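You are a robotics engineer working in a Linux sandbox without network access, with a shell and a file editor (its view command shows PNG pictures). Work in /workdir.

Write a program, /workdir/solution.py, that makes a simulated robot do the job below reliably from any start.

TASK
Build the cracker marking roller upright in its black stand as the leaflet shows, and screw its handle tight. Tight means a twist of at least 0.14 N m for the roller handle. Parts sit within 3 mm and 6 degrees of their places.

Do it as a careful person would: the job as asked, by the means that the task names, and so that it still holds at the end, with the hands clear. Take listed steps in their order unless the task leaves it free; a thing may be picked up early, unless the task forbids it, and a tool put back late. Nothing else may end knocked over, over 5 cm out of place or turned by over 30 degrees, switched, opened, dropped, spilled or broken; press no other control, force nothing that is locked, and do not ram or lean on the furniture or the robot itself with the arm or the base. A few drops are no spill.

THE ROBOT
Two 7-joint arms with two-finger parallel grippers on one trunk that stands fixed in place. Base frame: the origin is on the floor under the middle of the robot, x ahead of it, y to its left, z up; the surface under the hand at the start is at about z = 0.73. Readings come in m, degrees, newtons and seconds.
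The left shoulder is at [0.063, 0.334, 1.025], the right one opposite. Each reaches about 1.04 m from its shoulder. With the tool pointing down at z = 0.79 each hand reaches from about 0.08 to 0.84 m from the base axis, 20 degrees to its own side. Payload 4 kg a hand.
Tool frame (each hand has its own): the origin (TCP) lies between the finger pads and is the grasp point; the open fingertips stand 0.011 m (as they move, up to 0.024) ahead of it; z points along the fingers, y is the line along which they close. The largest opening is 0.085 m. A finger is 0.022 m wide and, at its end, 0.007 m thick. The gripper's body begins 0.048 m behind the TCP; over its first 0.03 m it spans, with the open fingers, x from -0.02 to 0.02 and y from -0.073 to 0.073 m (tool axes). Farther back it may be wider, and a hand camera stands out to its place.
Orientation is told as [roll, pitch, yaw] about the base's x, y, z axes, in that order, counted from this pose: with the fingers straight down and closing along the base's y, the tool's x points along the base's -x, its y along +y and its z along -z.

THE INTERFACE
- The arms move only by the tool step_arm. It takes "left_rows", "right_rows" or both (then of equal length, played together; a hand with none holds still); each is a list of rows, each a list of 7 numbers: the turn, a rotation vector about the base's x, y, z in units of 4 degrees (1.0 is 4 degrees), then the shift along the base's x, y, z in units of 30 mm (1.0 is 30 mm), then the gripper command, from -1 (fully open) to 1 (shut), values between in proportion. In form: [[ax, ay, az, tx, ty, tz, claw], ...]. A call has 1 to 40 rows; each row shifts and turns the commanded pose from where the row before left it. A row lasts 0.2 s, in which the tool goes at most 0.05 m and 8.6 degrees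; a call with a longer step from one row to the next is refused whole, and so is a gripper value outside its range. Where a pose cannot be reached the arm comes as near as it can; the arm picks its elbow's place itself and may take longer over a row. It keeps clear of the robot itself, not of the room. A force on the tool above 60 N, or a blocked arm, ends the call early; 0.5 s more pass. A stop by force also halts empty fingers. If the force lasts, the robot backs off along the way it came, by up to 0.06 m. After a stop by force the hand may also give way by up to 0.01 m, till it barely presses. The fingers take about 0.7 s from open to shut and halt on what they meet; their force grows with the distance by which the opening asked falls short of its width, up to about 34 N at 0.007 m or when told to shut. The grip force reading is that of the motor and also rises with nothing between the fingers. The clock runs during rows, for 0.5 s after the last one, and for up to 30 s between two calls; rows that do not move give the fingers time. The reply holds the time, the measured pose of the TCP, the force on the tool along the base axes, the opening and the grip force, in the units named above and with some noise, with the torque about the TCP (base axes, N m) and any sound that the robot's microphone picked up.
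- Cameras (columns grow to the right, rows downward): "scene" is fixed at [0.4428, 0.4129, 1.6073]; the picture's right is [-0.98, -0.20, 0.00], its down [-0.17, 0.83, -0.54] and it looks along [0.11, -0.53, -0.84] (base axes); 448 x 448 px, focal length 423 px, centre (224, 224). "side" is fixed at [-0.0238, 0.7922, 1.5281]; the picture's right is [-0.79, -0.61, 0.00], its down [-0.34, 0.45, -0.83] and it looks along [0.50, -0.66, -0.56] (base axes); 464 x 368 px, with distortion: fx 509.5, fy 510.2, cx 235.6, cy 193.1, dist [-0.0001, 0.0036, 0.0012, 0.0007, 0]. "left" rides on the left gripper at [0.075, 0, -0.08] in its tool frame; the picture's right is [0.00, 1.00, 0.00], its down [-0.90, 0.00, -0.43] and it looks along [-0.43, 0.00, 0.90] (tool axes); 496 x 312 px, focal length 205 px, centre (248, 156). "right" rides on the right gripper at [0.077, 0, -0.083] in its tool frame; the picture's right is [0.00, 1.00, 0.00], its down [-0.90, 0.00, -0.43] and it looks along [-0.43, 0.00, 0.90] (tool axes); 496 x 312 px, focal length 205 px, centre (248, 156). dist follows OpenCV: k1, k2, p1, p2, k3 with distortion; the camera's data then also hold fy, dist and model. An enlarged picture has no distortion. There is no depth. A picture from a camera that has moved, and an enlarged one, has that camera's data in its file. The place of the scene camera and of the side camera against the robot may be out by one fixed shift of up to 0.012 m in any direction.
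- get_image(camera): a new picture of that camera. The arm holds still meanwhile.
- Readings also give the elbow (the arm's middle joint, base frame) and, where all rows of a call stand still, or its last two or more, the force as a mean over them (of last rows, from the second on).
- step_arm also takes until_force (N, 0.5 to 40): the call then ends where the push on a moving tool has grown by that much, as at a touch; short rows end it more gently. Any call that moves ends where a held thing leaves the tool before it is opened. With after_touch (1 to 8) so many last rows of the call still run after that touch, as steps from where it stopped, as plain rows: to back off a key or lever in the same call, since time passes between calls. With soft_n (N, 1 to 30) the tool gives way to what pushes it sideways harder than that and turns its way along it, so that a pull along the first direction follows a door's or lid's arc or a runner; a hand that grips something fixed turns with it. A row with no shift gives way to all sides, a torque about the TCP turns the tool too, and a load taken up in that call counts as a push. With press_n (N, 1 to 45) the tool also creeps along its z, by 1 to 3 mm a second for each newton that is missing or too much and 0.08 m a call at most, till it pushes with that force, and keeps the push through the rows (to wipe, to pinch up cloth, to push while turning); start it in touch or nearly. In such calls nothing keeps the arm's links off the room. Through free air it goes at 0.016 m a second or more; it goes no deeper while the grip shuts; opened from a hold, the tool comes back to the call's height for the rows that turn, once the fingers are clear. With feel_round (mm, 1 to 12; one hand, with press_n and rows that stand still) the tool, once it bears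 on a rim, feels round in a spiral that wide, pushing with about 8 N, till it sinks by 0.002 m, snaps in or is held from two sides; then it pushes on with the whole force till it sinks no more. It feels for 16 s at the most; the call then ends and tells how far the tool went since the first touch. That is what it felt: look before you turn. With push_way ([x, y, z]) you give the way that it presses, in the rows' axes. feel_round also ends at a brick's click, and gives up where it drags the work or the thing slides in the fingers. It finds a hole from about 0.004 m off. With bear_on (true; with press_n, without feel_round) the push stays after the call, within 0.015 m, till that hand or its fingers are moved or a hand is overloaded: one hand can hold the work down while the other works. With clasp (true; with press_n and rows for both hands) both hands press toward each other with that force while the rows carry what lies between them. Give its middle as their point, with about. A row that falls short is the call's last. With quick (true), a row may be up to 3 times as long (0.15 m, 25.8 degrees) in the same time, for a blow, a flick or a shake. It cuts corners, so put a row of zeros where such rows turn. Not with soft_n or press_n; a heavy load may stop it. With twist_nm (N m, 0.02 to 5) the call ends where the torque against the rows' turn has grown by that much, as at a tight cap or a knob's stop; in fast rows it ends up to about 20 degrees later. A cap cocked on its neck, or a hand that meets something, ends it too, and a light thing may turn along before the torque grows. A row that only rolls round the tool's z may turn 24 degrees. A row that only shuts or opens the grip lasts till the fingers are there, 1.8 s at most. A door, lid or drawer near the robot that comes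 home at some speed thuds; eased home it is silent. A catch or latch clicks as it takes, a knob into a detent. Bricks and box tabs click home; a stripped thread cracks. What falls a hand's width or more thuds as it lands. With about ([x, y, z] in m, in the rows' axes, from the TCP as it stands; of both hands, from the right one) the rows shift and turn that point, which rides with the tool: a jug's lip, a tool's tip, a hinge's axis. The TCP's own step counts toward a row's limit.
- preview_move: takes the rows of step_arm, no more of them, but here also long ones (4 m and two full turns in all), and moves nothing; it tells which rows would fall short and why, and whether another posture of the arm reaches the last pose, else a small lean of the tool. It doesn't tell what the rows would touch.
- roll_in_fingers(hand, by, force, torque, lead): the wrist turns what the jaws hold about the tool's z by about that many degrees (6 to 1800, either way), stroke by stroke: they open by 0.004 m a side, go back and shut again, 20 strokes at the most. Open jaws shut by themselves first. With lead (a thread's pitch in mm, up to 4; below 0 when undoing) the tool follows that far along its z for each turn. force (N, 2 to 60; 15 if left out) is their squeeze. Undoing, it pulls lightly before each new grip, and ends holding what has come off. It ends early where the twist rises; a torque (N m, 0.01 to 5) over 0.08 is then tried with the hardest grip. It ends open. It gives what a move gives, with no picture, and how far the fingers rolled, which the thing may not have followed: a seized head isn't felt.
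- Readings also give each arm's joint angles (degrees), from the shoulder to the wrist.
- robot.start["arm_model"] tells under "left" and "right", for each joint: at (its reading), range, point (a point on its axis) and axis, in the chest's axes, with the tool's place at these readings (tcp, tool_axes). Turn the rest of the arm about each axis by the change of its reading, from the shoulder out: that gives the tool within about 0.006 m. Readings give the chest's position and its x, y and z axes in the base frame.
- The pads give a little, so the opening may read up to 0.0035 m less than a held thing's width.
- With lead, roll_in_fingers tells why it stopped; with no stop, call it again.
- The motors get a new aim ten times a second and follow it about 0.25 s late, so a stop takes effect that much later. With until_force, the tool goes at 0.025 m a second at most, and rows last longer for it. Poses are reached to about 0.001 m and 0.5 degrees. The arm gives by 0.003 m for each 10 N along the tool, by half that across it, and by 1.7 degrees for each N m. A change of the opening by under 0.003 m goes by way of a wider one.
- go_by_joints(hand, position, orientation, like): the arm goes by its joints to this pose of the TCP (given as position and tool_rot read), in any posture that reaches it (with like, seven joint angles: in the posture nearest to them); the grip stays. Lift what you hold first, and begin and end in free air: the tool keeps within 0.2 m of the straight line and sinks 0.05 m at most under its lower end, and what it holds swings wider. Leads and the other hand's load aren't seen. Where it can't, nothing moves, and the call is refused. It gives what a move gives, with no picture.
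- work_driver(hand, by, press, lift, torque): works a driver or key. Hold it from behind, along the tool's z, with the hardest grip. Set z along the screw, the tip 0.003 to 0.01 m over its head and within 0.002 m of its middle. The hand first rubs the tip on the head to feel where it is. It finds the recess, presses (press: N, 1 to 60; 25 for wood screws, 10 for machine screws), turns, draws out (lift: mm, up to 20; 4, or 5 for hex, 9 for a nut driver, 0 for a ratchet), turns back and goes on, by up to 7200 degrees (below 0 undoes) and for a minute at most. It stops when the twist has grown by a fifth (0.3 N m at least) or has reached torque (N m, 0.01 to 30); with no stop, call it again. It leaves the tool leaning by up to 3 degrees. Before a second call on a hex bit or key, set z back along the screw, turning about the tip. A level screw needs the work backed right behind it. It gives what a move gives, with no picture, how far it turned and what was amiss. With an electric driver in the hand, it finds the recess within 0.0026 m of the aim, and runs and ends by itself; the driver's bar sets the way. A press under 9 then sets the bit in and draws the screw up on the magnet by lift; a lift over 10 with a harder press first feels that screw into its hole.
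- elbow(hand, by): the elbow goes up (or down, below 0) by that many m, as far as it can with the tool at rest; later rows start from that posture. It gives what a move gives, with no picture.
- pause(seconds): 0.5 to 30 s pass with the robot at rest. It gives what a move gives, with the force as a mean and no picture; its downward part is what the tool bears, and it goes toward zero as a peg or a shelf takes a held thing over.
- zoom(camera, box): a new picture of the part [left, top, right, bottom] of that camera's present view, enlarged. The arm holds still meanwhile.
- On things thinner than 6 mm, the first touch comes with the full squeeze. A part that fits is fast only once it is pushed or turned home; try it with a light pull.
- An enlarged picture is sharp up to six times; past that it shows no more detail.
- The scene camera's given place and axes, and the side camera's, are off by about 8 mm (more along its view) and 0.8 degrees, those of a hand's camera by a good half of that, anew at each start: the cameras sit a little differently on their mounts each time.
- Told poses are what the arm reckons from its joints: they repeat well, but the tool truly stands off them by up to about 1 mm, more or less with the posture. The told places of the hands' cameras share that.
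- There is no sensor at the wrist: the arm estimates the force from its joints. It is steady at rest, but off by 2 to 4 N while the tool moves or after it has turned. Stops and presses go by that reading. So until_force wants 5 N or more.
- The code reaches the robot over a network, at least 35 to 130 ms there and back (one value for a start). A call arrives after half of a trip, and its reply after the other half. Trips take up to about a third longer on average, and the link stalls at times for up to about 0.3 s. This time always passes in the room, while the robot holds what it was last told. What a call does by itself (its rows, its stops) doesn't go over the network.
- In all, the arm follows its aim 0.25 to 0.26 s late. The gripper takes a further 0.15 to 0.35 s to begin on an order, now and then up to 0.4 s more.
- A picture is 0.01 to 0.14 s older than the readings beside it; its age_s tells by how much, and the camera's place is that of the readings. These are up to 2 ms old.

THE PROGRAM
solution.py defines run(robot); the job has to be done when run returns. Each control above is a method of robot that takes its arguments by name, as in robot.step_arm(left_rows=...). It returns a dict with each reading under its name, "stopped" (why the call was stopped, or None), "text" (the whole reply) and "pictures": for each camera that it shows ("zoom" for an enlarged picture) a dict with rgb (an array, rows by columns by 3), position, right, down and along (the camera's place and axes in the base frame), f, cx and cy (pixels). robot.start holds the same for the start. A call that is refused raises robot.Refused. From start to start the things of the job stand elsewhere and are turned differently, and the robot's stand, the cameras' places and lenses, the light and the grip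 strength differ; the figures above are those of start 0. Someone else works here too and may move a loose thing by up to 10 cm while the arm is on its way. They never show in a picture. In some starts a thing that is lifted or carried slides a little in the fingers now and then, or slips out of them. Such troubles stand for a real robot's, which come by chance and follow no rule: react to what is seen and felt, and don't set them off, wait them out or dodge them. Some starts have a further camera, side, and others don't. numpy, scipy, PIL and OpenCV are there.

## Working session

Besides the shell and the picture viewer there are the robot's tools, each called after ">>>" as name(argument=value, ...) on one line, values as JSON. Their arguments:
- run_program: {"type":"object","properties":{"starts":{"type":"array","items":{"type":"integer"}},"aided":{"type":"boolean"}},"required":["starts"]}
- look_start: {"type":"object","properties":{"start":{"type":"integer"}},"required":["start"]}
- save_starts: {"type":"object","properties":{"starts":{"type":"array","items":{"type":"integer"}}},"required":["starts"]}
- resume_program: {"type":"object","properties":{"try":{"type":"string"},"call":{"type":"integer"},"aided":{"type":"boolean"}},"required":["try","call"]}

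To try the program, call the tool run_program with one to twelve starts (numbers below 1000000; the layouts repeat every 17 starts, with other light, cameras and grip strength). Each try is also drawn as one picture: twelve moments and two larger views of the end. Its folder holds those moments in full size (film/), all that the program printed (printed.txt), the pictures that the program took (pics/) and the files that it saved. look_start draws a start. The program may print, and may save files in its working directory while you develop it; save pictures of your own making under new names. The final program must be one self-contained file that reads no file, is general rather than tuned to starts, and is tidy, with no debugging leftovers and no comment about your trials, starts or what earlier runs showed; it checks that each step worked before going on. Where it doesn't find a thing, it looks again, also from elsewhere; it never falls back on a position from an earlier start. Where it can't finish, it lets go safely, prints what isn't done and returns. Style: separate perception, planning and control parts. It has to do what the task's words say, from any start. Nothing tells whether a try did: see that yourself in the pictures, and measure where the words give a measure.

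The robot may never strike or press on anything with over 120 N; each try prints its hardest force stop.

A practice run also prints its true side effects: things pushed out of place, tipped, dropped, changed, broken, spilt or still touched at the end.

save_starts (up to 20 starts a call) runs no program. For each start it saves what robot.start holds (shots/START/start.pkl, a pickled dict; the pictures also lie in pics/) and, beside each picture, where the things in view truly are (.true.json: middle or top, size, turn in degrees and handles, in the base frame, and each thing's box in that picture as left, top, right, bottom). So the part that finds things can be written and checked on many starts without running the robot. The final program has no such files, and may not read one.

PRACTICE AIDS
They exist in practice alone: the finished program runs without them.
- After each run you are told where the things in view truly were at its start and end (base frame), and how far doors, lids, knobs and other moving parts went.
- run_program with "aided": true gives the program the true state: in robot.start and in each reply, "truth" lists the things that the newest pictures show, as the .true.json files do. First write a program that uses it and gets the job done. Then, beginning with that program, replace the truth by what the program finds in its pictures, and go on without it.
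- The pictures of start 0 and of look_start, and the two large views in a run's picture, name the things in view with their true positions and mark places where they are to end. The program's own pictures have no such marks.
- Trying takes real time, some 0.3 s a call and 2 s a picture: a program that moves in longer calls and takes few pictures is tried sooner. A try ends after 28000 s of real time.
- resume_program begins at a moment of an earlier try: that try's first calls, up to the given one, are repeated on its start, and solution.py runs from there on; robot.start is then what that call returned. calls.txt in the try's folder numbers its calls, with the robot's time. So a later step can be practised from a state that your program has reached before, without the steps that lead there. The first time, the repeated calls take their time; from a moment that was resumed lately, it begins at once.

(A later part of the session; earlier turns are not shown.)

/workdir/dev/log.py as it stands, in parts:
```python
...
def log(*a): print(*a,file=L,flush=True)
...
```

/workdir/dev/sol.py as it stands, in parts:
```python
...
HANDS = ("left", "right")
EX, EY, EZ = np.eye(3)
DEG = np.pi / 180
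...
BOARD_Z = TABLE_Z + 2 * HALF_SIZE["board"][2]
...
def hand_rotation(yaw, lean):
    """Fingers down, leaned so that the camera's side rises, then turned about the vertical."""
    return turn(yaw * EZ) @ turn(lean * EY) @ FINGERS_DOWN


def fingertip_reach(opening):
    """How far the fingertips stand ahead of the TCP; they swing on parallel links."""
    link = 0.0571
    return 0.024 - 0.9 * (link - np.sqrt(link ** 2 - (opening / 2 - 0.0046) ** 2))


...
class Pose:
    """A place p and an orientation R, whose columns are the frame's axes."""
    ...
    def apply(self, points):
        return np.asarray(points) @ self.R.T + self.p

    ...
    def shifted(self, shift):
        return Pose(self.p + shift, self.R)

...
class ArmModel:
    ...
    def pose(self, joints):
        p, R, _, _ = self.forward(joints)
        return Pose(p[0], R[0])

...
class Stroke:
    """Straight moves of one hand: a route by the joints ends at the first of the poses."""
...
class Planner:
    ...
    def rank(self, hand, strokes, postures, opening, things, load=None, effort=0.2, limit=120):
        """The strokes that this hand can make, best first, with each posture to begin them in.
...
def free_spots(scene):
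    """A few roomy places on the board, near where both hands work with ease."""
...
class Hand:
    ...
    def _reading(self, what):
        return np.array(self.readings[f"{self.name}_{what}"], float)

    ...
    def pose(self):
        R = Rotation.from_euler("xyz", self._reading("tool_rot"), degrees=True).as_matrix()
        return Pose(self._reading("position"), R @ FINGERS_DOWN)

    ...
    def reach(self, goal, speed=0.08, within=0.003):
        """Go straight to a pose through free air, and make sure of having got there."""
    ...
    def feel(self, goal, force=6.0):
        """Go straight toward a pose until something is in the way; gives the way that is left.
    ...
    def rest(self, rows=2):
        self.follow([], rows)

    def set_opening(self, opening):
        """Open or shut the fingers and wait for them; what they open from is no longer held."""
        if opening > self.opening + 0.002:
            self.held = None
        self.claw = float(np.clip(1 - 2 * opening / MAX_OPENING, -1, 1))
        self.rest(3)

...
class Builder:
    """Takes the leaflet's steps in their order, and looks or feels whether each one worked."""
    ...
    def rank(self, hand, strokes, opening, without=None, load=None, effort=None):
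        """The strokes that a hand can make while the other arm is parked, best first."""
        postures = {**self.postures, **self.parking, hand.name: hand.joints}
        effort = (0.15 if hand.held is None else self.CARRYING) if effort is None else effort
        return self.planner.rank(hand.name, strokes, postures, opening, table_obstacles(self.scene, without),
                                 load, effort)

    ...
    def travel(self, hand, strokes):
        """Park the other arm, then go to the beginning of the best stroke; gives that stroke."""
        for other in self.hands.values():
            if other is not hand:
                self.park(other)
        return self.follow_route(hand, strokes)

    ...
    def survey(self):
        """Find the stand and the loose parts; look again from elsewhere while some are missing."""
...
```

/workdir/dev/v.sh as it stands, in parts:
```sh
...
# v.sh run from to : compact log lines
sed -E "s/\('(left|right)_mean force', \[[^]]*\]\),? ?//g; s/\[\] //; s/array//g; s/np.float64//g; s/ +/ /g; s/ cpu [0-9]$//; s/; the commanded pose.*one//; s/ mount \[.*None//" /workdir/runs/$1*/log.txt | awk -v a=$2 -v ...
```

```bash
cd /workdir; c() { sed -E "s/np.float64//g; s/array//g; s/ +/ /g; s/ mount \[.*None//; s/STOP (.{60}).*/STOP \1/; s/\{'until_force': 6.0\}/U/; s/\('J'.*//; s/ cpu [0-9]+//; s/Tz [^ ]+//" | cut -c1-175; }; for s in 1 11 3; do echo "=== $s"; grep -B7 -E "has left|shut to" runs/022_start$s/log.txt | grep -v "zoom\|rank_gr" | c; done
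```

```text
=== 1
# 022_see_again long spacer [0.91, 0.91] (([ 0.4518, -0.0579, 0.751 ]), 'moved', ([-0.4, 0.6, 0. ]), 'tilt', 0, 0)
131 t294/627 r step n3 d[-0.4 1. 0.2] c-0.27 [0.4488, -0.0516, 0.8287] w 0.0544 F [-0.5, -0.5, 0.3]  
132 t298/633 r step n15 d[ -0.2 -0.6 -60.5] c-0.27 U [0.4482, -0.052, 0.767] w 0.0544 F [0.0, 0.1, 1.3]  
> feel left 1.3
133 t300/637 r step n3 d[0. 0. 0.] c1.00 [0.4483, -0.0518, 0.7671] w 0.0336 F [-0.1, -0.1, 0.5]  
134 t302/642 r step n6 d[ 0.3 -0.4 61.1] c1.00 [0.449, -0.0526, 0.8289] w 0.0 F [0.5, 0.8, -0.3]  STOP stopped in row 6 (right hand): the held thing left the tool;
135 t304/646 r step n3 d[0. 0. 0.] c-0.27 [0.449, -0.0526, 0.8289] w 0.0544 F [0.3, 0.7, -0.6]  
!! With the long spacer: the long spacer has left the fingers.
--
280 t608/1238 r step n3 d[0. 0. 0.] c1.00 [0.3481, -0.3844, 0.764] w 0.058 F [0.8, -0.5, 1.0]  
281 t610/1243 r step n6 d[-0.6 -0. 59.5] c1.00 [0.3474, -0.3843, 0.8234] w 0.058 F [0.4, 0.0, -1.0]  
# 050_see_held guide ring [0.88, 0.88] ('moved', ([-0.5, -0. , 0.7]), 'turned', ([ 0.5, -0.8, 0.3]))
283 t613/1250 r go_b [0.3474, -0.3842, 1.0304] w 0.058 F [-0.8, -0.8, -0.2]  
284 t617/1256 r go_b [0.5044, -0.0695, 0.9901] w 0.0 F [-1.5, 0.8, -1.0]  STOP stopped (right hand): the held thing left the tool; the comm
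285 t619/1258 r step n3 d[0. 0. 0.] c-0.84 [0.5045, -0.0696, 0.9901] w 0.078 F [-1.7, 0.8, -1.0]  
!! With the guide ring: the guide ring has left the fingers.
=== 11
> feel left 0.5
234 t469/1003 r step n3 d[0. 0. 0.] c1.00 [0.5038, -0.4824, 0.7639] w 0.0341 F [1.0, 0.0, -0.1]  
235 t471/1007 r step n6 d[ 0. 0.2 60.3] c1.00 [0.5041, -0.4821, 0.8248] w 0.0341 F [-0.8, 0.5, -0.3]  
# 043_see_held short spacer [0.9, 0.9] ('moved', ([-0.7, -0. , 0.1]), 'turned', ([-0.4, -1.4, -0.2]))
237 t475/1015 r go_b [0.5728, -0.2144, 0.938] w 0.0 F [-1.2, 2.1, 1.4]  STOP stopped (right hand): the held thing left the tool; the comm
238 t477/1017 r step n3 d[0. 0. 0.] c-0.27 [0.573, -0.2153, 0.9374] w 0.0549 F [-1.0, 1.3, 0.2]  
!! With the short spacer: the short spacer has left the fingers.
=== 3
# 027_see_again marking wheel [0.85, 0.85] (([0.4811, 0.135 , 0.746 ]), 'moved', ([-2.2, -0. , 0. ]), 'tilt', 0, 0)
152 t324/634 r step n3 d[-1.6 0.2 0.1] c-0.74 [0.4817, 0.1321, 0.8243] w 0.0741 F [0.8, -0.5, 1.7]  
153 t327/639 r step n15 d[ 0.2 -0. -60.1] c-0.74 U [0.4821, 0.1322, 0.7647] w 0.0741 F [-0.1, 0.0, -0.5]  
> feel left 0.6
154 t329/649 r step n3 d[0. 0. 0.] c1.00 [0.4841, 0.1328, 0.7713] w 0.0387 F [-0.5, 1.2, 8.5]  
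155 t332/656 r step n3 d[0. 0. 0.] c-0.74 [0.4841, 0.1328, 0.7717] w 0.0744 F [-0.5, 2.5, -0.8]  
156 t334/660 r step n6 d[-2.2 -0.7 52.5] c-0.74 [0.4792, 0.1315, 0.8168] w 0.0744 F [-1.3, 1.0, -1.9]  
!! With the marking wheel: the fingers shut to 0.039 m, which is not the marking wheel.
--
> feel left 0.8
181 t405/789 r step n3 d[0. 0. 0.] c1.00 [0.4743, 0.1389, 0.7636] w 0.0528 F [0.9, 0.0, 0.2]  
182 t406/792 r step n6 d[ 0.1 0.8 60. ] c1.00 [0.4741, 0.1396, 0.8232] w 0.0528 F [0.6, 0.1, -1.6]  
# 030_see_held marking wheel [0.79, 0.8] ('moved', ([-0.6, 0.2, 0.5]), 'turned', ([0.3, 0.8, 0.3]))
184 t409/799 r go_b [0.6039, 0.03, 0.9639] w 0.0 F [-0.4, -1.5, 1.2]  STOP stopped (right hand): the held thing left the tool; the comm
185 t411/801 r step n3 d[0. 0. 0.] c-0.74 [0.6029, 0.0318, 0.9619] w 0.0741 F [1.2, 0.2, -0.8]  
!! With the marking wheel: the marking wheel has left the fingers.
--
> feel left 0.8
209 t484/941 r step n3 d[0. 0. 0.] c1.00 [0.4833, 0.1339, 0.7644] w 0.0525 F [-0.3, -1.4, 1.0]  
210 t486/945 r step n6 d[ 0.2 0.4 59.2] c1.00 [0.4838, 0.1343, 0.8231] w 0.0525 F [-1.5, -1.3, -0.2]  
# 033_see_held marking wheel [0.8, 0.8] ('moved', ([-0.3, 0.2, 0.3]), 'turned', ([-0.1, -0.9, -0.1]))
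212 t488/954 r go_b [0.6229, 0.0013, 0.9917] w 0.0057 F [-0.8, -0.4, 0.2]  STOP stopped (right hand): the held thing left the tool; the comm
213 t490/957 r step n3 d[0. 0. 0.] c-0.74 [0.6229, 0.0015, 0.992] w 0.0744 F [-1.0, -1.0, -0.1]  
!! With the marking wheel: the marking wheel has left the fingers.
```

```bash
cd /workdir; grep -E "^# calib|see_again mark|see_held mark|^#     mark|lean \(|^!!" runs/022_start3/log.txt | sed -E "s/np.float64//g; s/array//g; s/ +/ /g; s/ J \[.*//" | cut -c1-150 | sed -n '1,5p;14,48p'; for s in 0 7 19 10 22 1 3 8 11 14 15 16; do echo -n "$s: "; grep -A4 "see_again mark" runs/022_start$s/log.txt | grep "c1.00" | sed -E 's/.*, ([0-9.]+)\] w ([0-9.]+).*/\1:\2/' | tr '\n' ' '; done
```

```text
# calib left [ 3.1 0.1 -1.7] [-0.09 -0.2 0.19]
# calib right [-0. 0.6 0.8] [-0.52 0.27 0.01]
# marking wheel [ 0.4693 -0.4169 0.746 ] 0
# marking wheel [0.4833 0.135 0.746 ] 0
# marking wheel [0.6035 0.1842 0.746 ] 0
# 018_see_held marking wheel [0.81, 0.81] ('moved', ([-0.1, -0.1, -0.1]), 'turned', ([-0.2, 1.5, -0.2]))
# 020_see_held marking wheel [0.82, 0.83] ('moved', ([0.4, 0.1, 1.1]), 'turned', ([ 0.6, -0.4, 0.5]))
!! Step 4: the marking wheel is in place.
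> follow_route left cost 1.0 lean (30, 0.0) at [ 0.533 -0.28 0.828] z [ 0.13 -0.48 -0.87]
!! Step 5: the long spacer is in place.
> follow_route right cost 1.1 lean (30, 0.0) at [0.484 0.132 0.824] z [-0.13 0.48 -0.87]
# 027_see_again marking wheel [0.85, 0.85] (([0.4811, 0.135 , 0.746 ]), 'moved', ([-2.2, -0. , 0. ]), 'tilt', 0, 0)
!! With the marking wheel: the fingers shut to 0.039 m, which is not the marking wheel.
# marking wheel [ 0.4695 -0.4166 0.746 ] 0
# marking wheel [0.4813 0.1373 0.746 ] 0
> follow_route right cost 1.0 lean (42, 0.0) at [0.476 0.14 0.824] z [ 0.58 -0.33 -0.74]
# 029_see_again marking wheel [0.86, 0.85] (([0.4793, 0.1369, 0.746 ]), 'moved', ([-2. , -0.5, 0. ]), 'tilt', 0, 0)
# 030_see_held marking wheel [0.79, 0.8] ('moved', ([-0.6, 0.2, 0.5]), 'turned', ([0.3, 0.8, 0.3]))
!! With the marking wheel: the marking wheel has left the fingers.
# marking wheel [ 0.4695 -0.4168 0.746 ] 0
# marking wheel [0.4905 0.132 0.746 ] 0
> follow_route right cost 0.9 lean (42, 0.0) at [0.486 0.135 0.824] z [ 0.58 -0.33 -0.74]
# 032_see_again marking wheel [0.86, 0.85] (([0.4884, 0.1315, 0.746 ]), 'moved', ([-2.1, -0.5, 0. ]), 'tilt', 0, 0)
# 033_see_held marking wheel [0.8, 0.8] ('moved', ([-0.3, 0.2, 0.3]), 'turned', ([-0.1, -0.9, -0.1]))
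!! With the marking wheel: the marking wheel has left the fingers.
# marking wheel [ 0.4693 -0.4168 0.746 ] 0
# marking wheel [ 0.5135 -0.0923 0.746 ] 0
> follow_route left cost 1.0 lean (42, 0.0) at [ 0.515 -0.087 0.824] z [-0.17 -0.65 -0.74]
# 035_see_again marking wheel [0.88, 0.86] (([ 0.514 , -0.0922, 0.746 ]), 'moved', ([0.5, 0.1, 0. ]), 'tilt', 0, 0)
# 036_see_held marking wheel [0.82, 0.82] ('moved', ([-0.3, 0. , 0.2]), 'turned', ([ 0.7, -0.2, 0.6]))
# 038_see_held marking wheel [0.8, 0.8] ('moved', ([ 0.1, -0. , -0.2]), 'turned', ([ 0.3, -0. , 0.2]))
!! Step 6: the marking wheel is in place.
> follow_route left cost 1.1 lean (30, 0.0) at [0.522 0.317 0.827] z [-0. 0.12 -0.99]
!! Step 7: the long spacer is in place.
> follow_route right cost 0.9 lean (20, 0.0) at [ 0.469 -0.415 0.824] z [-0. -0.34 -0.94]
# 045_see_again marking wheel [0.87, 0.85] (([ 0.4685, -0.4159, 0.746 ]), 'moved', ([-0.7, 0.9, 0. ]), 'tilt', 0, 0)
# 046_see_held marking wheel [0.63, 0.63, 0.63] ('moved', ([-0.3, 0.1, 0.6]), 'turned', ([-0.7, -0.3, -0.2]))
# 048_see_held marking wheel [0.53, 0.53, 0.54] ('moved', ([-0.2, -0.1, 0.4]), 'turned', ([-0.1, -0.5, -0. ]))
!! Step 8: the marking wheel is in place.
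> follow_route right cost 0.9 lean (10, 0.0) at [0.449 0.228 0.826] z [ 0.12 0.12 -0.98]
0: 0.7641:0.054 0.7648:0.0533 7: 0.7652:0.054 0.7574:0.0537 19: 0.7635:0.0536 0.7617:0.0539 0.7635:0.0539 10: 0.7634:0.0528 0.7643:0.0528 0.7598:0.0535 22: 0.763:0.0535 0.7632:0.0523 0.7644:0.054 1: 0.764:0.0528 0.7639:0.0528 3: 0.7629:0.0528 0.7713:0.0387 0.7644:0.0525 0.7629:0.0525 0.7645:0.0525 8: 0.764:0.054 0.7642:0.0529 0.7635:0.0533 11: 0.7639:0.0536 0.7636:0.0528 0.7628:0.052 14: 0.7649:0.054 0.764:0.054 0.7632:0.0532 15: 0.7642:0.054 0.7636:0.054 0.764:0.0533 16: 0.7641:0.0536 0.7643:0.0536 0.7627:0.0531 
```

```bash
cd /workdir; cat > solution.py <<'EOF'
import sys
sys.path.insert(0,"/workdir/dev")
import log
from sol import *
def main(robot):
    b=Builder(robot); b.survey(); out=[]
    spot=free_spots(b.scene)[0].copy(); spot[2]=BOARD_Z
    for name in HANDS:
        h=b.hands[name]; h.set_opening(0.054)
        for lean in (0,10,20,30,42,56):
            S=[]
            for yaw in range(0,360,30):
                R=hand_rotation(yaw*DEG,lean*DEG); p=spot-R@np.array([-0.011,0,fingertip_reach(0.054)])
                S.append(Stroke([Pose(p+0.05*EZ,R),Pose(p+0.012*EZ,R)]))
            s=b.travel(h,b.rank(h,S,0.054)); h.reach(s.poses[1].shifted(-0.005*EZ))
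            h.feel(s.poses[1].shifted(-0.024*EZ)); h.rest(3)
            low=h.pose.apply([-0.011,0,fingertip_reach(h.opening)])[2]
            out.append('%s%d: %.1f F%.1f'%(name[0],lean,(low-BOARD_Z)*1000,h._reading('wrist_force')[2])); h.reach(s.poses[0])
    print(spot.round(2),' '.join(out))
def run(robot): log.run(robot,main)
EOF
```

```text
(no output)
```

>>> run_program(starts=[3,1])

```text
start 3: the program ran to its end; ended at 217 s after 111 calls; force stops 0; side effects: none; picture: runs/023_start3/film.png
truly, at the start (base frame, m): roller stand middle [0.687, -0.038, 0.76], turned -136.0 degrees; roller axle middle [0.48, -0.07, 0.752], turned 102.0 degrees; guide ring middle [0.427, -0.286, 0.745], turned 49.0 degrees; short spacer middle [0.451, 0.23, 0.746], turned -143.0 degrees; marking wheel middle [0.603, 0.183, 0.746], turned -130.0 degrees; long spacer middle [0.534, -0.286, 0.751], turned 14.0 degrees; marking wheel middle [0.469, -0.417, 0.746], turned 166.0 degrees; long spacer middle [0.522, 0.316, 0.746], turned 64.0 degrees; marking wheel middle [0.483, 0.134, 0.746], turned 131.0 degrees; short spacer middle [0.567, 0.109, 0.746], turned 145.0 degrees; guide ring middle [0.703, 0.153, 0.745], turned 125.0 degrees; roller handle middle [0.395, -0.042, 0.76], turned 175.0 degrees; grey prep board middle [0.58, -0.06, 0.735], turned -90.0 degrees; spice jar middle [0.376, -0.519, 1.34], turned -167.0 degrees; spice jar middle [0.273, -0.522, 1.34], turned -177.0 degrees
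truly, at the end (base frame, m): roller stand middle [0.687, -0.038, 0.76], turned -136.0 degrees; roller axle middle [0.48, -0.07, 0.752], turned 102.0 degrees; guide ring middle [0.427, -0.286, 0.745], turned 49.0 degrees; short spacer middle [0.451, 0.23, 0.746], turned -143.0 degrees; marking wheel middle [0.603, 0.183, 0.746], turned -130.0 degrees; long spacer middle [0.534, -0.286, 0.751], turned 14.0 degrees; marking wheel middle [0.469, -0.417, 0.746], turned 166.0 degrees; long spacer middle [0.522, 0.316, 0.746], turned 64.0 degrees; marking wheel middle [0.483, 0.134, 0.746], turned 131.0 degrees; short spacer middle [0.567, 0.109, 0.746], turned 145.0 degrees; guide ring middle [0.703, 0.153, 0.745], turned 125.0 degrees; roller handle middle [0.395, -0.042, 0.76], turned 175.0 degrees; grey prep board middle [0.58, -0.06, 0.735], turned -90.0 degrees; leaflet middle [0.909, 0.032, 0.863], turned -93.0 degrees
[0.56 0.02 0.74] l0: 0.2 F0.9 l10: -0.1 F0.7 l20: 0.0 F0.0 l30: -0.2 F-0.7 l42: -0.0 F1.1 l56: -0.2 F0.8 r0: -0.6 F-0.8 r10: -0.6 F0.0 r20: -1.0 F-0.6 r30: -0.9 F0.7 r42: -1.0 F-1.1 r56: -1.0 F0.3
 real 328

start 1: the program ran to its end; ended at 229 s after 112 calls; force stops 0; side effects: none; picture: runs/023_start1/film.png
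truly, at the start (base frame, m): roller stand middle [0.563, -0.112, 0.76], turned 99.0 degrees; roller axle middle [0.38, -0.12, 0.752], turned 99.0 degrees; guide ring middle [0.346, -0.386, 0.745], turned -71.0 degrees; short spacer middle [0.353, 0.027, 0.746], turned -141.0 degrees; marking wheel middle [0.431, 0.13, 0.746], turned 124.0 degrees; long spacer middle [0.525, -0.294, 0.751], turned 82.0 degrees; marking wheel middle [0.536, -0.368, 0.746], turned 142.0 degrees; long spacer middle [0.452, -0.058, 0.751], turned -114.0 degrees; marking wheel middle [0.53, 0.069, 0.746], turned 71.0 degrees; short spacer middle [0.54, -0.457, 0.746], turned -15.0 degrees; guide ring middle [0.624, 0.131, 0.745], turned -31.0 degrees; roller handle middle [0.386, -0.253, 0.77], turned -13.0 degrees; grey prep board middle [0.48, -0.11, 0.735], turned -90.0 degrees
truly, at the end (base frame, m): roller stand middle [0.563, -0.112, 0.76], turned 99.0 degrees; roller axle middle [0.38, -0.12, 0.752], turned 99.0 degrees; guide ring middle [0.346, -0.386, 0.745], turned -71.0 degrees; short spacer middle [0.353, 0.027, 0.746], turned -141.0 degrees; marking wheel middle [0.431, 0.13, 0.746], turned 124.0 degrees; long spacer middle [0.525, -0.294, 0.751], turned 82.0 degrees; marking wheel middle [0.536, -0.368, 0.746], turned 142.0 degrees; long spacer middle [0.452, -0.058, 0.751], turned -114.0 degrees; marking wheel middle [0.53, 0.069, 0.746], turned 71.0 degrees; short spacer middle [0.54, -0.457, 0.746], turned -15.0 degrees; guide ring middle [0.624, 0.131, 0.745], turned -31.0 degrees; roller handle middle [0.386, -0.253, 0.77], turned -13.0 degrees; grey prep board middle [0.48, -0.11, 0.735], turned -90.0 degrees; leaflet middle [0.795, -0.172, 0.863], turned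 -79.0 degrees
[0.44 0.03 0.74] l0: 0.4 F0.1 l10: 0.3 F3.2 l20: 0.5 F-0.2 l30: 0.3 F0.7 l42: 0.3 F-0.6 l56: 0.4 F1.8 r0: 0.2 F1.3 r10: 0.1 F1.2 r20: 0.3 F-0.6 r30: 0.2 F1.3 r42: 0.2 F-0.6 r56: 0.4 F-0.7
 real 343
```

```bash
cd /workdir; c() { sed -E "s/np.float64//g; s/array//g; s/ +/ /g; s/ J \[.*//; s/ cpu [0-9]+//" | cut -c1-165; }; for s in 0 7; do echo == $s; awk '/Step 10/{f=1} f' runs/022_start$s/log.txt | awk '/twist_nm/{exit} 1' | grep -E "^#|^!|lean \(|feel|rank" | c; done
```

```text
== 0
!! Step 10: the guide ring is in place.
# 052_see_again handle [0.91, 0.78] (([ 0.799 , -0.0921, 0.7463]), 'moved', ([-3.2, -1.8, 4.3]), 'tilt', 90, 90)
# 053_with_hole_found [0.9968 0.0797 0.0082] [-0.9968 -0.0797 -0.0082]
> rank_grasps []
> rank_grasps [('r', -75, 0.0, 4.4), ('r', -75, 0.0, 4.6), ('r', -75, 0.0, 4.7), ('r', -75, 0.0, 4.7), ('r', -75, 0.0, 4.7)]
> follow_route right cost 4.4 lean (-75, 0.0) at [ 0.795 -0.093 0.82 ] z [ 0.26 0.03 -0.96]
# 054_see_again handle [0.91, 0.87] (([ 0.8006, -0.0902, 0.742 ]), 'moved', ([ 1.6, 1.9, -4.3]), 'tilt', 90, 90)
> feel left 0.7
# 055_see_held handle [] ('moved', ([-1.8, -0. , 1.1]), 'turned', ([-0. , 0.1, -0. ]))
> feel left 3.0
> rank_grasps []
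> rank_grasps [('r', -60, 0.0, 2.2), ('r', -60, 0.0, 2.2), ('r', 45, 0.0, 2.2), ('r', 45, 0.0, 2.2), ('r', -60, 0.0, 2.2)]
> follow_route right cost 2.2 lean (-60, 0.0) at [0.493 0.006 0.828] z [ 0.38 -0.32 -0.87]
# 056_see_again handle [0.98, 0.98] (([ 0.5022, -0.0014, 0.752 ]), 'moved', ([ 1.4, -1. , -0. ]), 'tilt', 90, 90)
> feel left 0.7
# 057_see_held handle [] ('moved', ([ 0. , 0. , -0.3]), 'turned', ([-0., -0., -0.]))
> feel left 4.8
> rank_grasps []
> rank_grasps [('r', -60, 0.0, 1.6), ('r', -60, 0.0, 1.6), ('r', -60, 0.0, 1.7), ('r', -60, 0.0, 1.7), ('r', -45, 0.0, 2.0)]
> follow_route right cost 1.6 lean (-60, 0.0) at [0.532 0.103 0.827] z [ 0.47 -0.17 -0.87]
# 058_see_again handle [0.98, 0.98] (([0.5415, 0.0995, 0.752 ]), 'moved', ([ 0.1, 0.1, -0. ]), 'tilt', 90, 90)
> feel left 0.2
# 059_see_held handle [] ('moved', ([ 0.1, 0. , -0.6]), 'turned', ([-0. , -0.1, -0. ]))
> feel left 4.7
> rank_grasps []
> rank_grasps [('r', -60, 0.0, 2.2), ('r', -60, 0.0, 2.2), ('r', 45, 0.0, 2.2), ('r', -60, 0.0, 2.2), ('r', 45, 0.0, 2.2)]
> follow_route right cost 2.2 lean (-60, 0.0) at [0.493 0.006 0.828] z [ 0.38 -0.32 -0.87]
# 060_see_again handle [0.98, 0.98] (([ 0.5008, -0.0002, 0.752 ]), 'moved', ([ 0.2, 0.2, -0.1]), 'tilt', 90, 90)
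> feel left 1.4
# 061_see_held handle [] ('moved', ([ 0.3, 0. , -0.4]), 'turned', ([ 0. , -0.1, 0. ]))
> feel left 5.0
> rank_grasps []
> rank_grasps [('r', -60, 0.0, 1.7), ('r', -60, 0.0, 1.7), ('r', -60, 0.0, 1.8), ('r', -60, 0.0, 1.9), ('r', -45, 0.0, 2.1)]
> follow_route right cost 1.7 lean (-60, 0.0) at [0.532 0.102 0.828] z [ 0.47 -0.17 -0.87]
# 062_see_again handle [0.98, 0.98] (([0.5408, 0.0992, 0.752 ]), 'moved', ([ 0. , 0. , -0.1]), 'tilt', 90, 90)
> feel left 0.5
# 063_see_held handle [] ('moved', ([ 0.1, 0. , -0.6]), 'turned', ([-0. , -0.1, -0. ]))
> feel left 5.3
> rank_grasps [('r', 15, 0.0, 0.9), ('r', 15, 0.0, 0.9), ('r', 15, 0.0, 0.9), ('r', 15, 0.0, 1.1), ('r', 15, 0.0, 1.1)]
> follow_route right cost 0.9 lean (15, 0.0) at [ 0.503 -0.002 0.857] z [-0.2 0.17 -0.97]
# 064_see_again handle [0.96, 0.9] (([0.5008, 0. , 0.77 ]), 'moved', ([ 0.3, -0.1, -0.1]), 'tilt', 0, 0)
# 065_with_hole_found [ 0. -0. 1.] [-0. 0. -1.]
!! With the handle: the handle could not be taken so that it can be mounted.
# 066_read_survey 1 of 1 board [ 0.581 -0.06 0.735] stand [ 0.657 -0.0745 0.76 ] leaflet [ 0.845 -0.0654 0.73 ]
# handle [ 0.5017 -0.0005 0.77 ] 0
> rank_grasps [('r', 15, 0.0, 0.9), ('r', 15, 0.0, 0.9), ('r', 15, 0.0, 1.0), ('r', 15, 0.0, 1.0), ('r', 15, 0.0, 1.2)]
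> follow_route right cost 0.9 lean (15, 0.0) at [ 0.504 -0.002 0.857] z [-0.21 0.16 -0.97]
# 067_see_again handle [0.96, 0.88] (([0.5008, 0. , 0.77 ]), 'moved', ([-0.9, 0.5, 0. ]), 'tilt', 0, 0)
# 068_with_hole_found [ 0. -0. 1.] [-0. 0. -1.]
> rank_grasps []
> rank_grasps [('l', -135, 0.0, 4.3), ('l', -135, 0.0, 4.3), ('l', -135, 0.0, 4.3), ('l', -120, 0.0, 4.4), ('l', -120, 0.0, 4.4)]
> follow_route left cost 4.3 lean (-135, 0.0) at [0.507 0.008 0.846] z [-0.45 -0.55 -0.71]
# 069_see_again handle [0.88, 0.91] (([0.5015, 0. , 0.77 ]), 'moved', ([ 0.7, -0. , 0. ]), 'tilt', 180, 180)
# 070_with_hole_found [ 0. -0. -1.] [ 0. -0. -1.]
> feel left 0.5
# 071_see_held handle [] ('moved', ([ 0.2, -0. , 0.5]), 'turned', ([0. , 0.7, 0. ]))
> feel left 6.4
> rank_grasps []
> rank_grasps [('l', -60, 0.0, 2.0), ('l', -60, 0.0, 2.0), ('l', -60, 0.0, 2.1), ('l', -60, 0.0, 2.1), ('l', 60, 0.0, 2.3)]
> follow_route left cost 2.0 lean (-60, 0.0) at [0.533 0.094 0.827] z [ 0.39 0.32 -0.87]
# 072_see_again handle [0.98, 0.97] (([0.5403, 0.1001, 0.752 ]), 'moved', ([-0.1, -0.1, -0. ]), 'tilt', 90, 90)
> feel left 0.2
# 073_see_held handle [] ('moved', ([-0. , 0. , -0.2]), 'turned', ([ 0., -0., -0.]))
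> feel left 5.1
> rank_grasps [('r', 15, 0.0, 0.8), ('r', 15, 0.0, 0.9), ('r', 15, 0.0, 0.9), ('l', 30, 0.0, 1.1), ('l', 30, 0.0, 1.1)]
> follow_route right cost 0.8 lean (15, 0.0) at [ 0.502 -0.023 0.857] z [-0.16 0.2 -0.97]
# 074_see_again handle [0.96, 0.89] (([ 0.5005, -0.02 , 0.77 ]), 'moved', ([ 0.3, 0.6, -0.1]), 'tilt', 0, 0)
# 075_with_hole_found [-0. 0. 1.] [-0. 0. 1.]
> feel left 0.5
# 076_see_held handle [] ('moved', ([-0.1, 0. , -1.2]), 'turned', ([0., 1., 0.]))
# 077_see_seat True [0.82, 0.91] stand [ 0.6567 -0.0741 0.76 ] axle [-0.9 -2.8 16. ] tip [ 0.657 -0.0743 0.9459] [ 0.3 -0.2]
# 078_see_held handle [] ('moved', ([ 0.1, -0. , -0.2]), 'turned', ([0. , 0.2, 0. ]))
> feel left 3.8
== 7
!! Step 10: the guide ring is in place.
# 054_see_again handle [0.92, 0.89] (([0.7647, 0.0973, 0.742 ]), 'moved', ([ 0.3, -0.3, 0. ]), 'tilt', 90, 90)
# 055_with_hole_found [-0.9985 0.0539 -0. ] [ 0.9985 -0.0539 0. ]
> rank_grasps []
> rank_grasps [('l', 105, 0.0, 4.3), ('l', 105, 0.0, 4.5), ('l', 105, 0.0, 4.5), ('l', 105, 0.0, 4.6), ('l', 105, 0.0, 4.7)]
> follow_route left cost 4.3 lean (105, 0.0) at [0.761 0.098 0.817] z [ 0.26 -0.01 -0.97]
# 056_see_again handle [0.84, 0.82] (([0.7623, 0.0974, 0.742 ]), 'moved', ([-2.4, 0.1, 0. ]), 'tilt', 90, 90)
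> feel left 0.7
# 057_see_held handle [] ('moved', ([-1.6, -0. , 1.2]), 'turned', ([-0. , 0.1, 0. ]))
> feel left 2.5
> rank_grasps []
> rank_grasps [('l', 45, 0.0, 2.1), ('l', 45, 0.0, 2.1), ('l', 60, 0.0, 2.1), ('l', 60, 0.0, 2.2), ('l', 60, 0.0, 2.2)]
> follow_route left cost 2.1 lean (45, 0.0) at [ 0.479 -0.015 0.826] z [ 0.54 0.45 -0.71]
# 058_see_again handle [0.96, 0.95] (([ 0.4895, -0.007 , 0.752 ]), 'moved', ([-2.1, -2.1, -0.1]), 'tilt', 90, 90)
> feel left 0.9
# 059_see_held handle [] ('moved', ([-0.3, 0. , -0.3]), 'turned', ([-0. , -0.1, 0. ]))
> feel left 5.1
> rank_grasps [('r', 15, 0.0, 0.8), ('r', 15, 0.0, 0.9), ('r', 15, 0.0, 1.0), ('r', 15, 0.0, 1.0), ('r', 15, 0.0, 1.1)]
> follow_route right cost 0.8 lean (15, 0.0) at [ 0.552 -0.089 0.857] z [-0.09 0.24 -0.97]
# 060_see_again handle [0.95, 0.93] (([ 0.5502, -0.0851, 0.77 ]), 'moved', ([-0.4, 0.9, -0. ]), 'tilt', 0, 0)
# 061_with_hole_found [-0. 0. 1.] [-0. 0. 1.]
> feel left 0.6
# 062_see_held handle [] ('moved', ([-0.6, -0. , -1.2]), 'turned', ([ 0. , 0.7, -0. ]))
# 063_see_seat True [0.69, 0.87] stand [ 0.6814 -0.3001 0.76 ] axle [-3.2 -1.6 16. ] tip [ 0.6816 -0.3011 0.9459] [ 0.2 -1. ]
# 064_see_held handle [] ('moved', ([ 0.1, -0. , -0.1]), 'turned', ([ 0. , 0.2, -0. ]))
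> feel left 2.9
```

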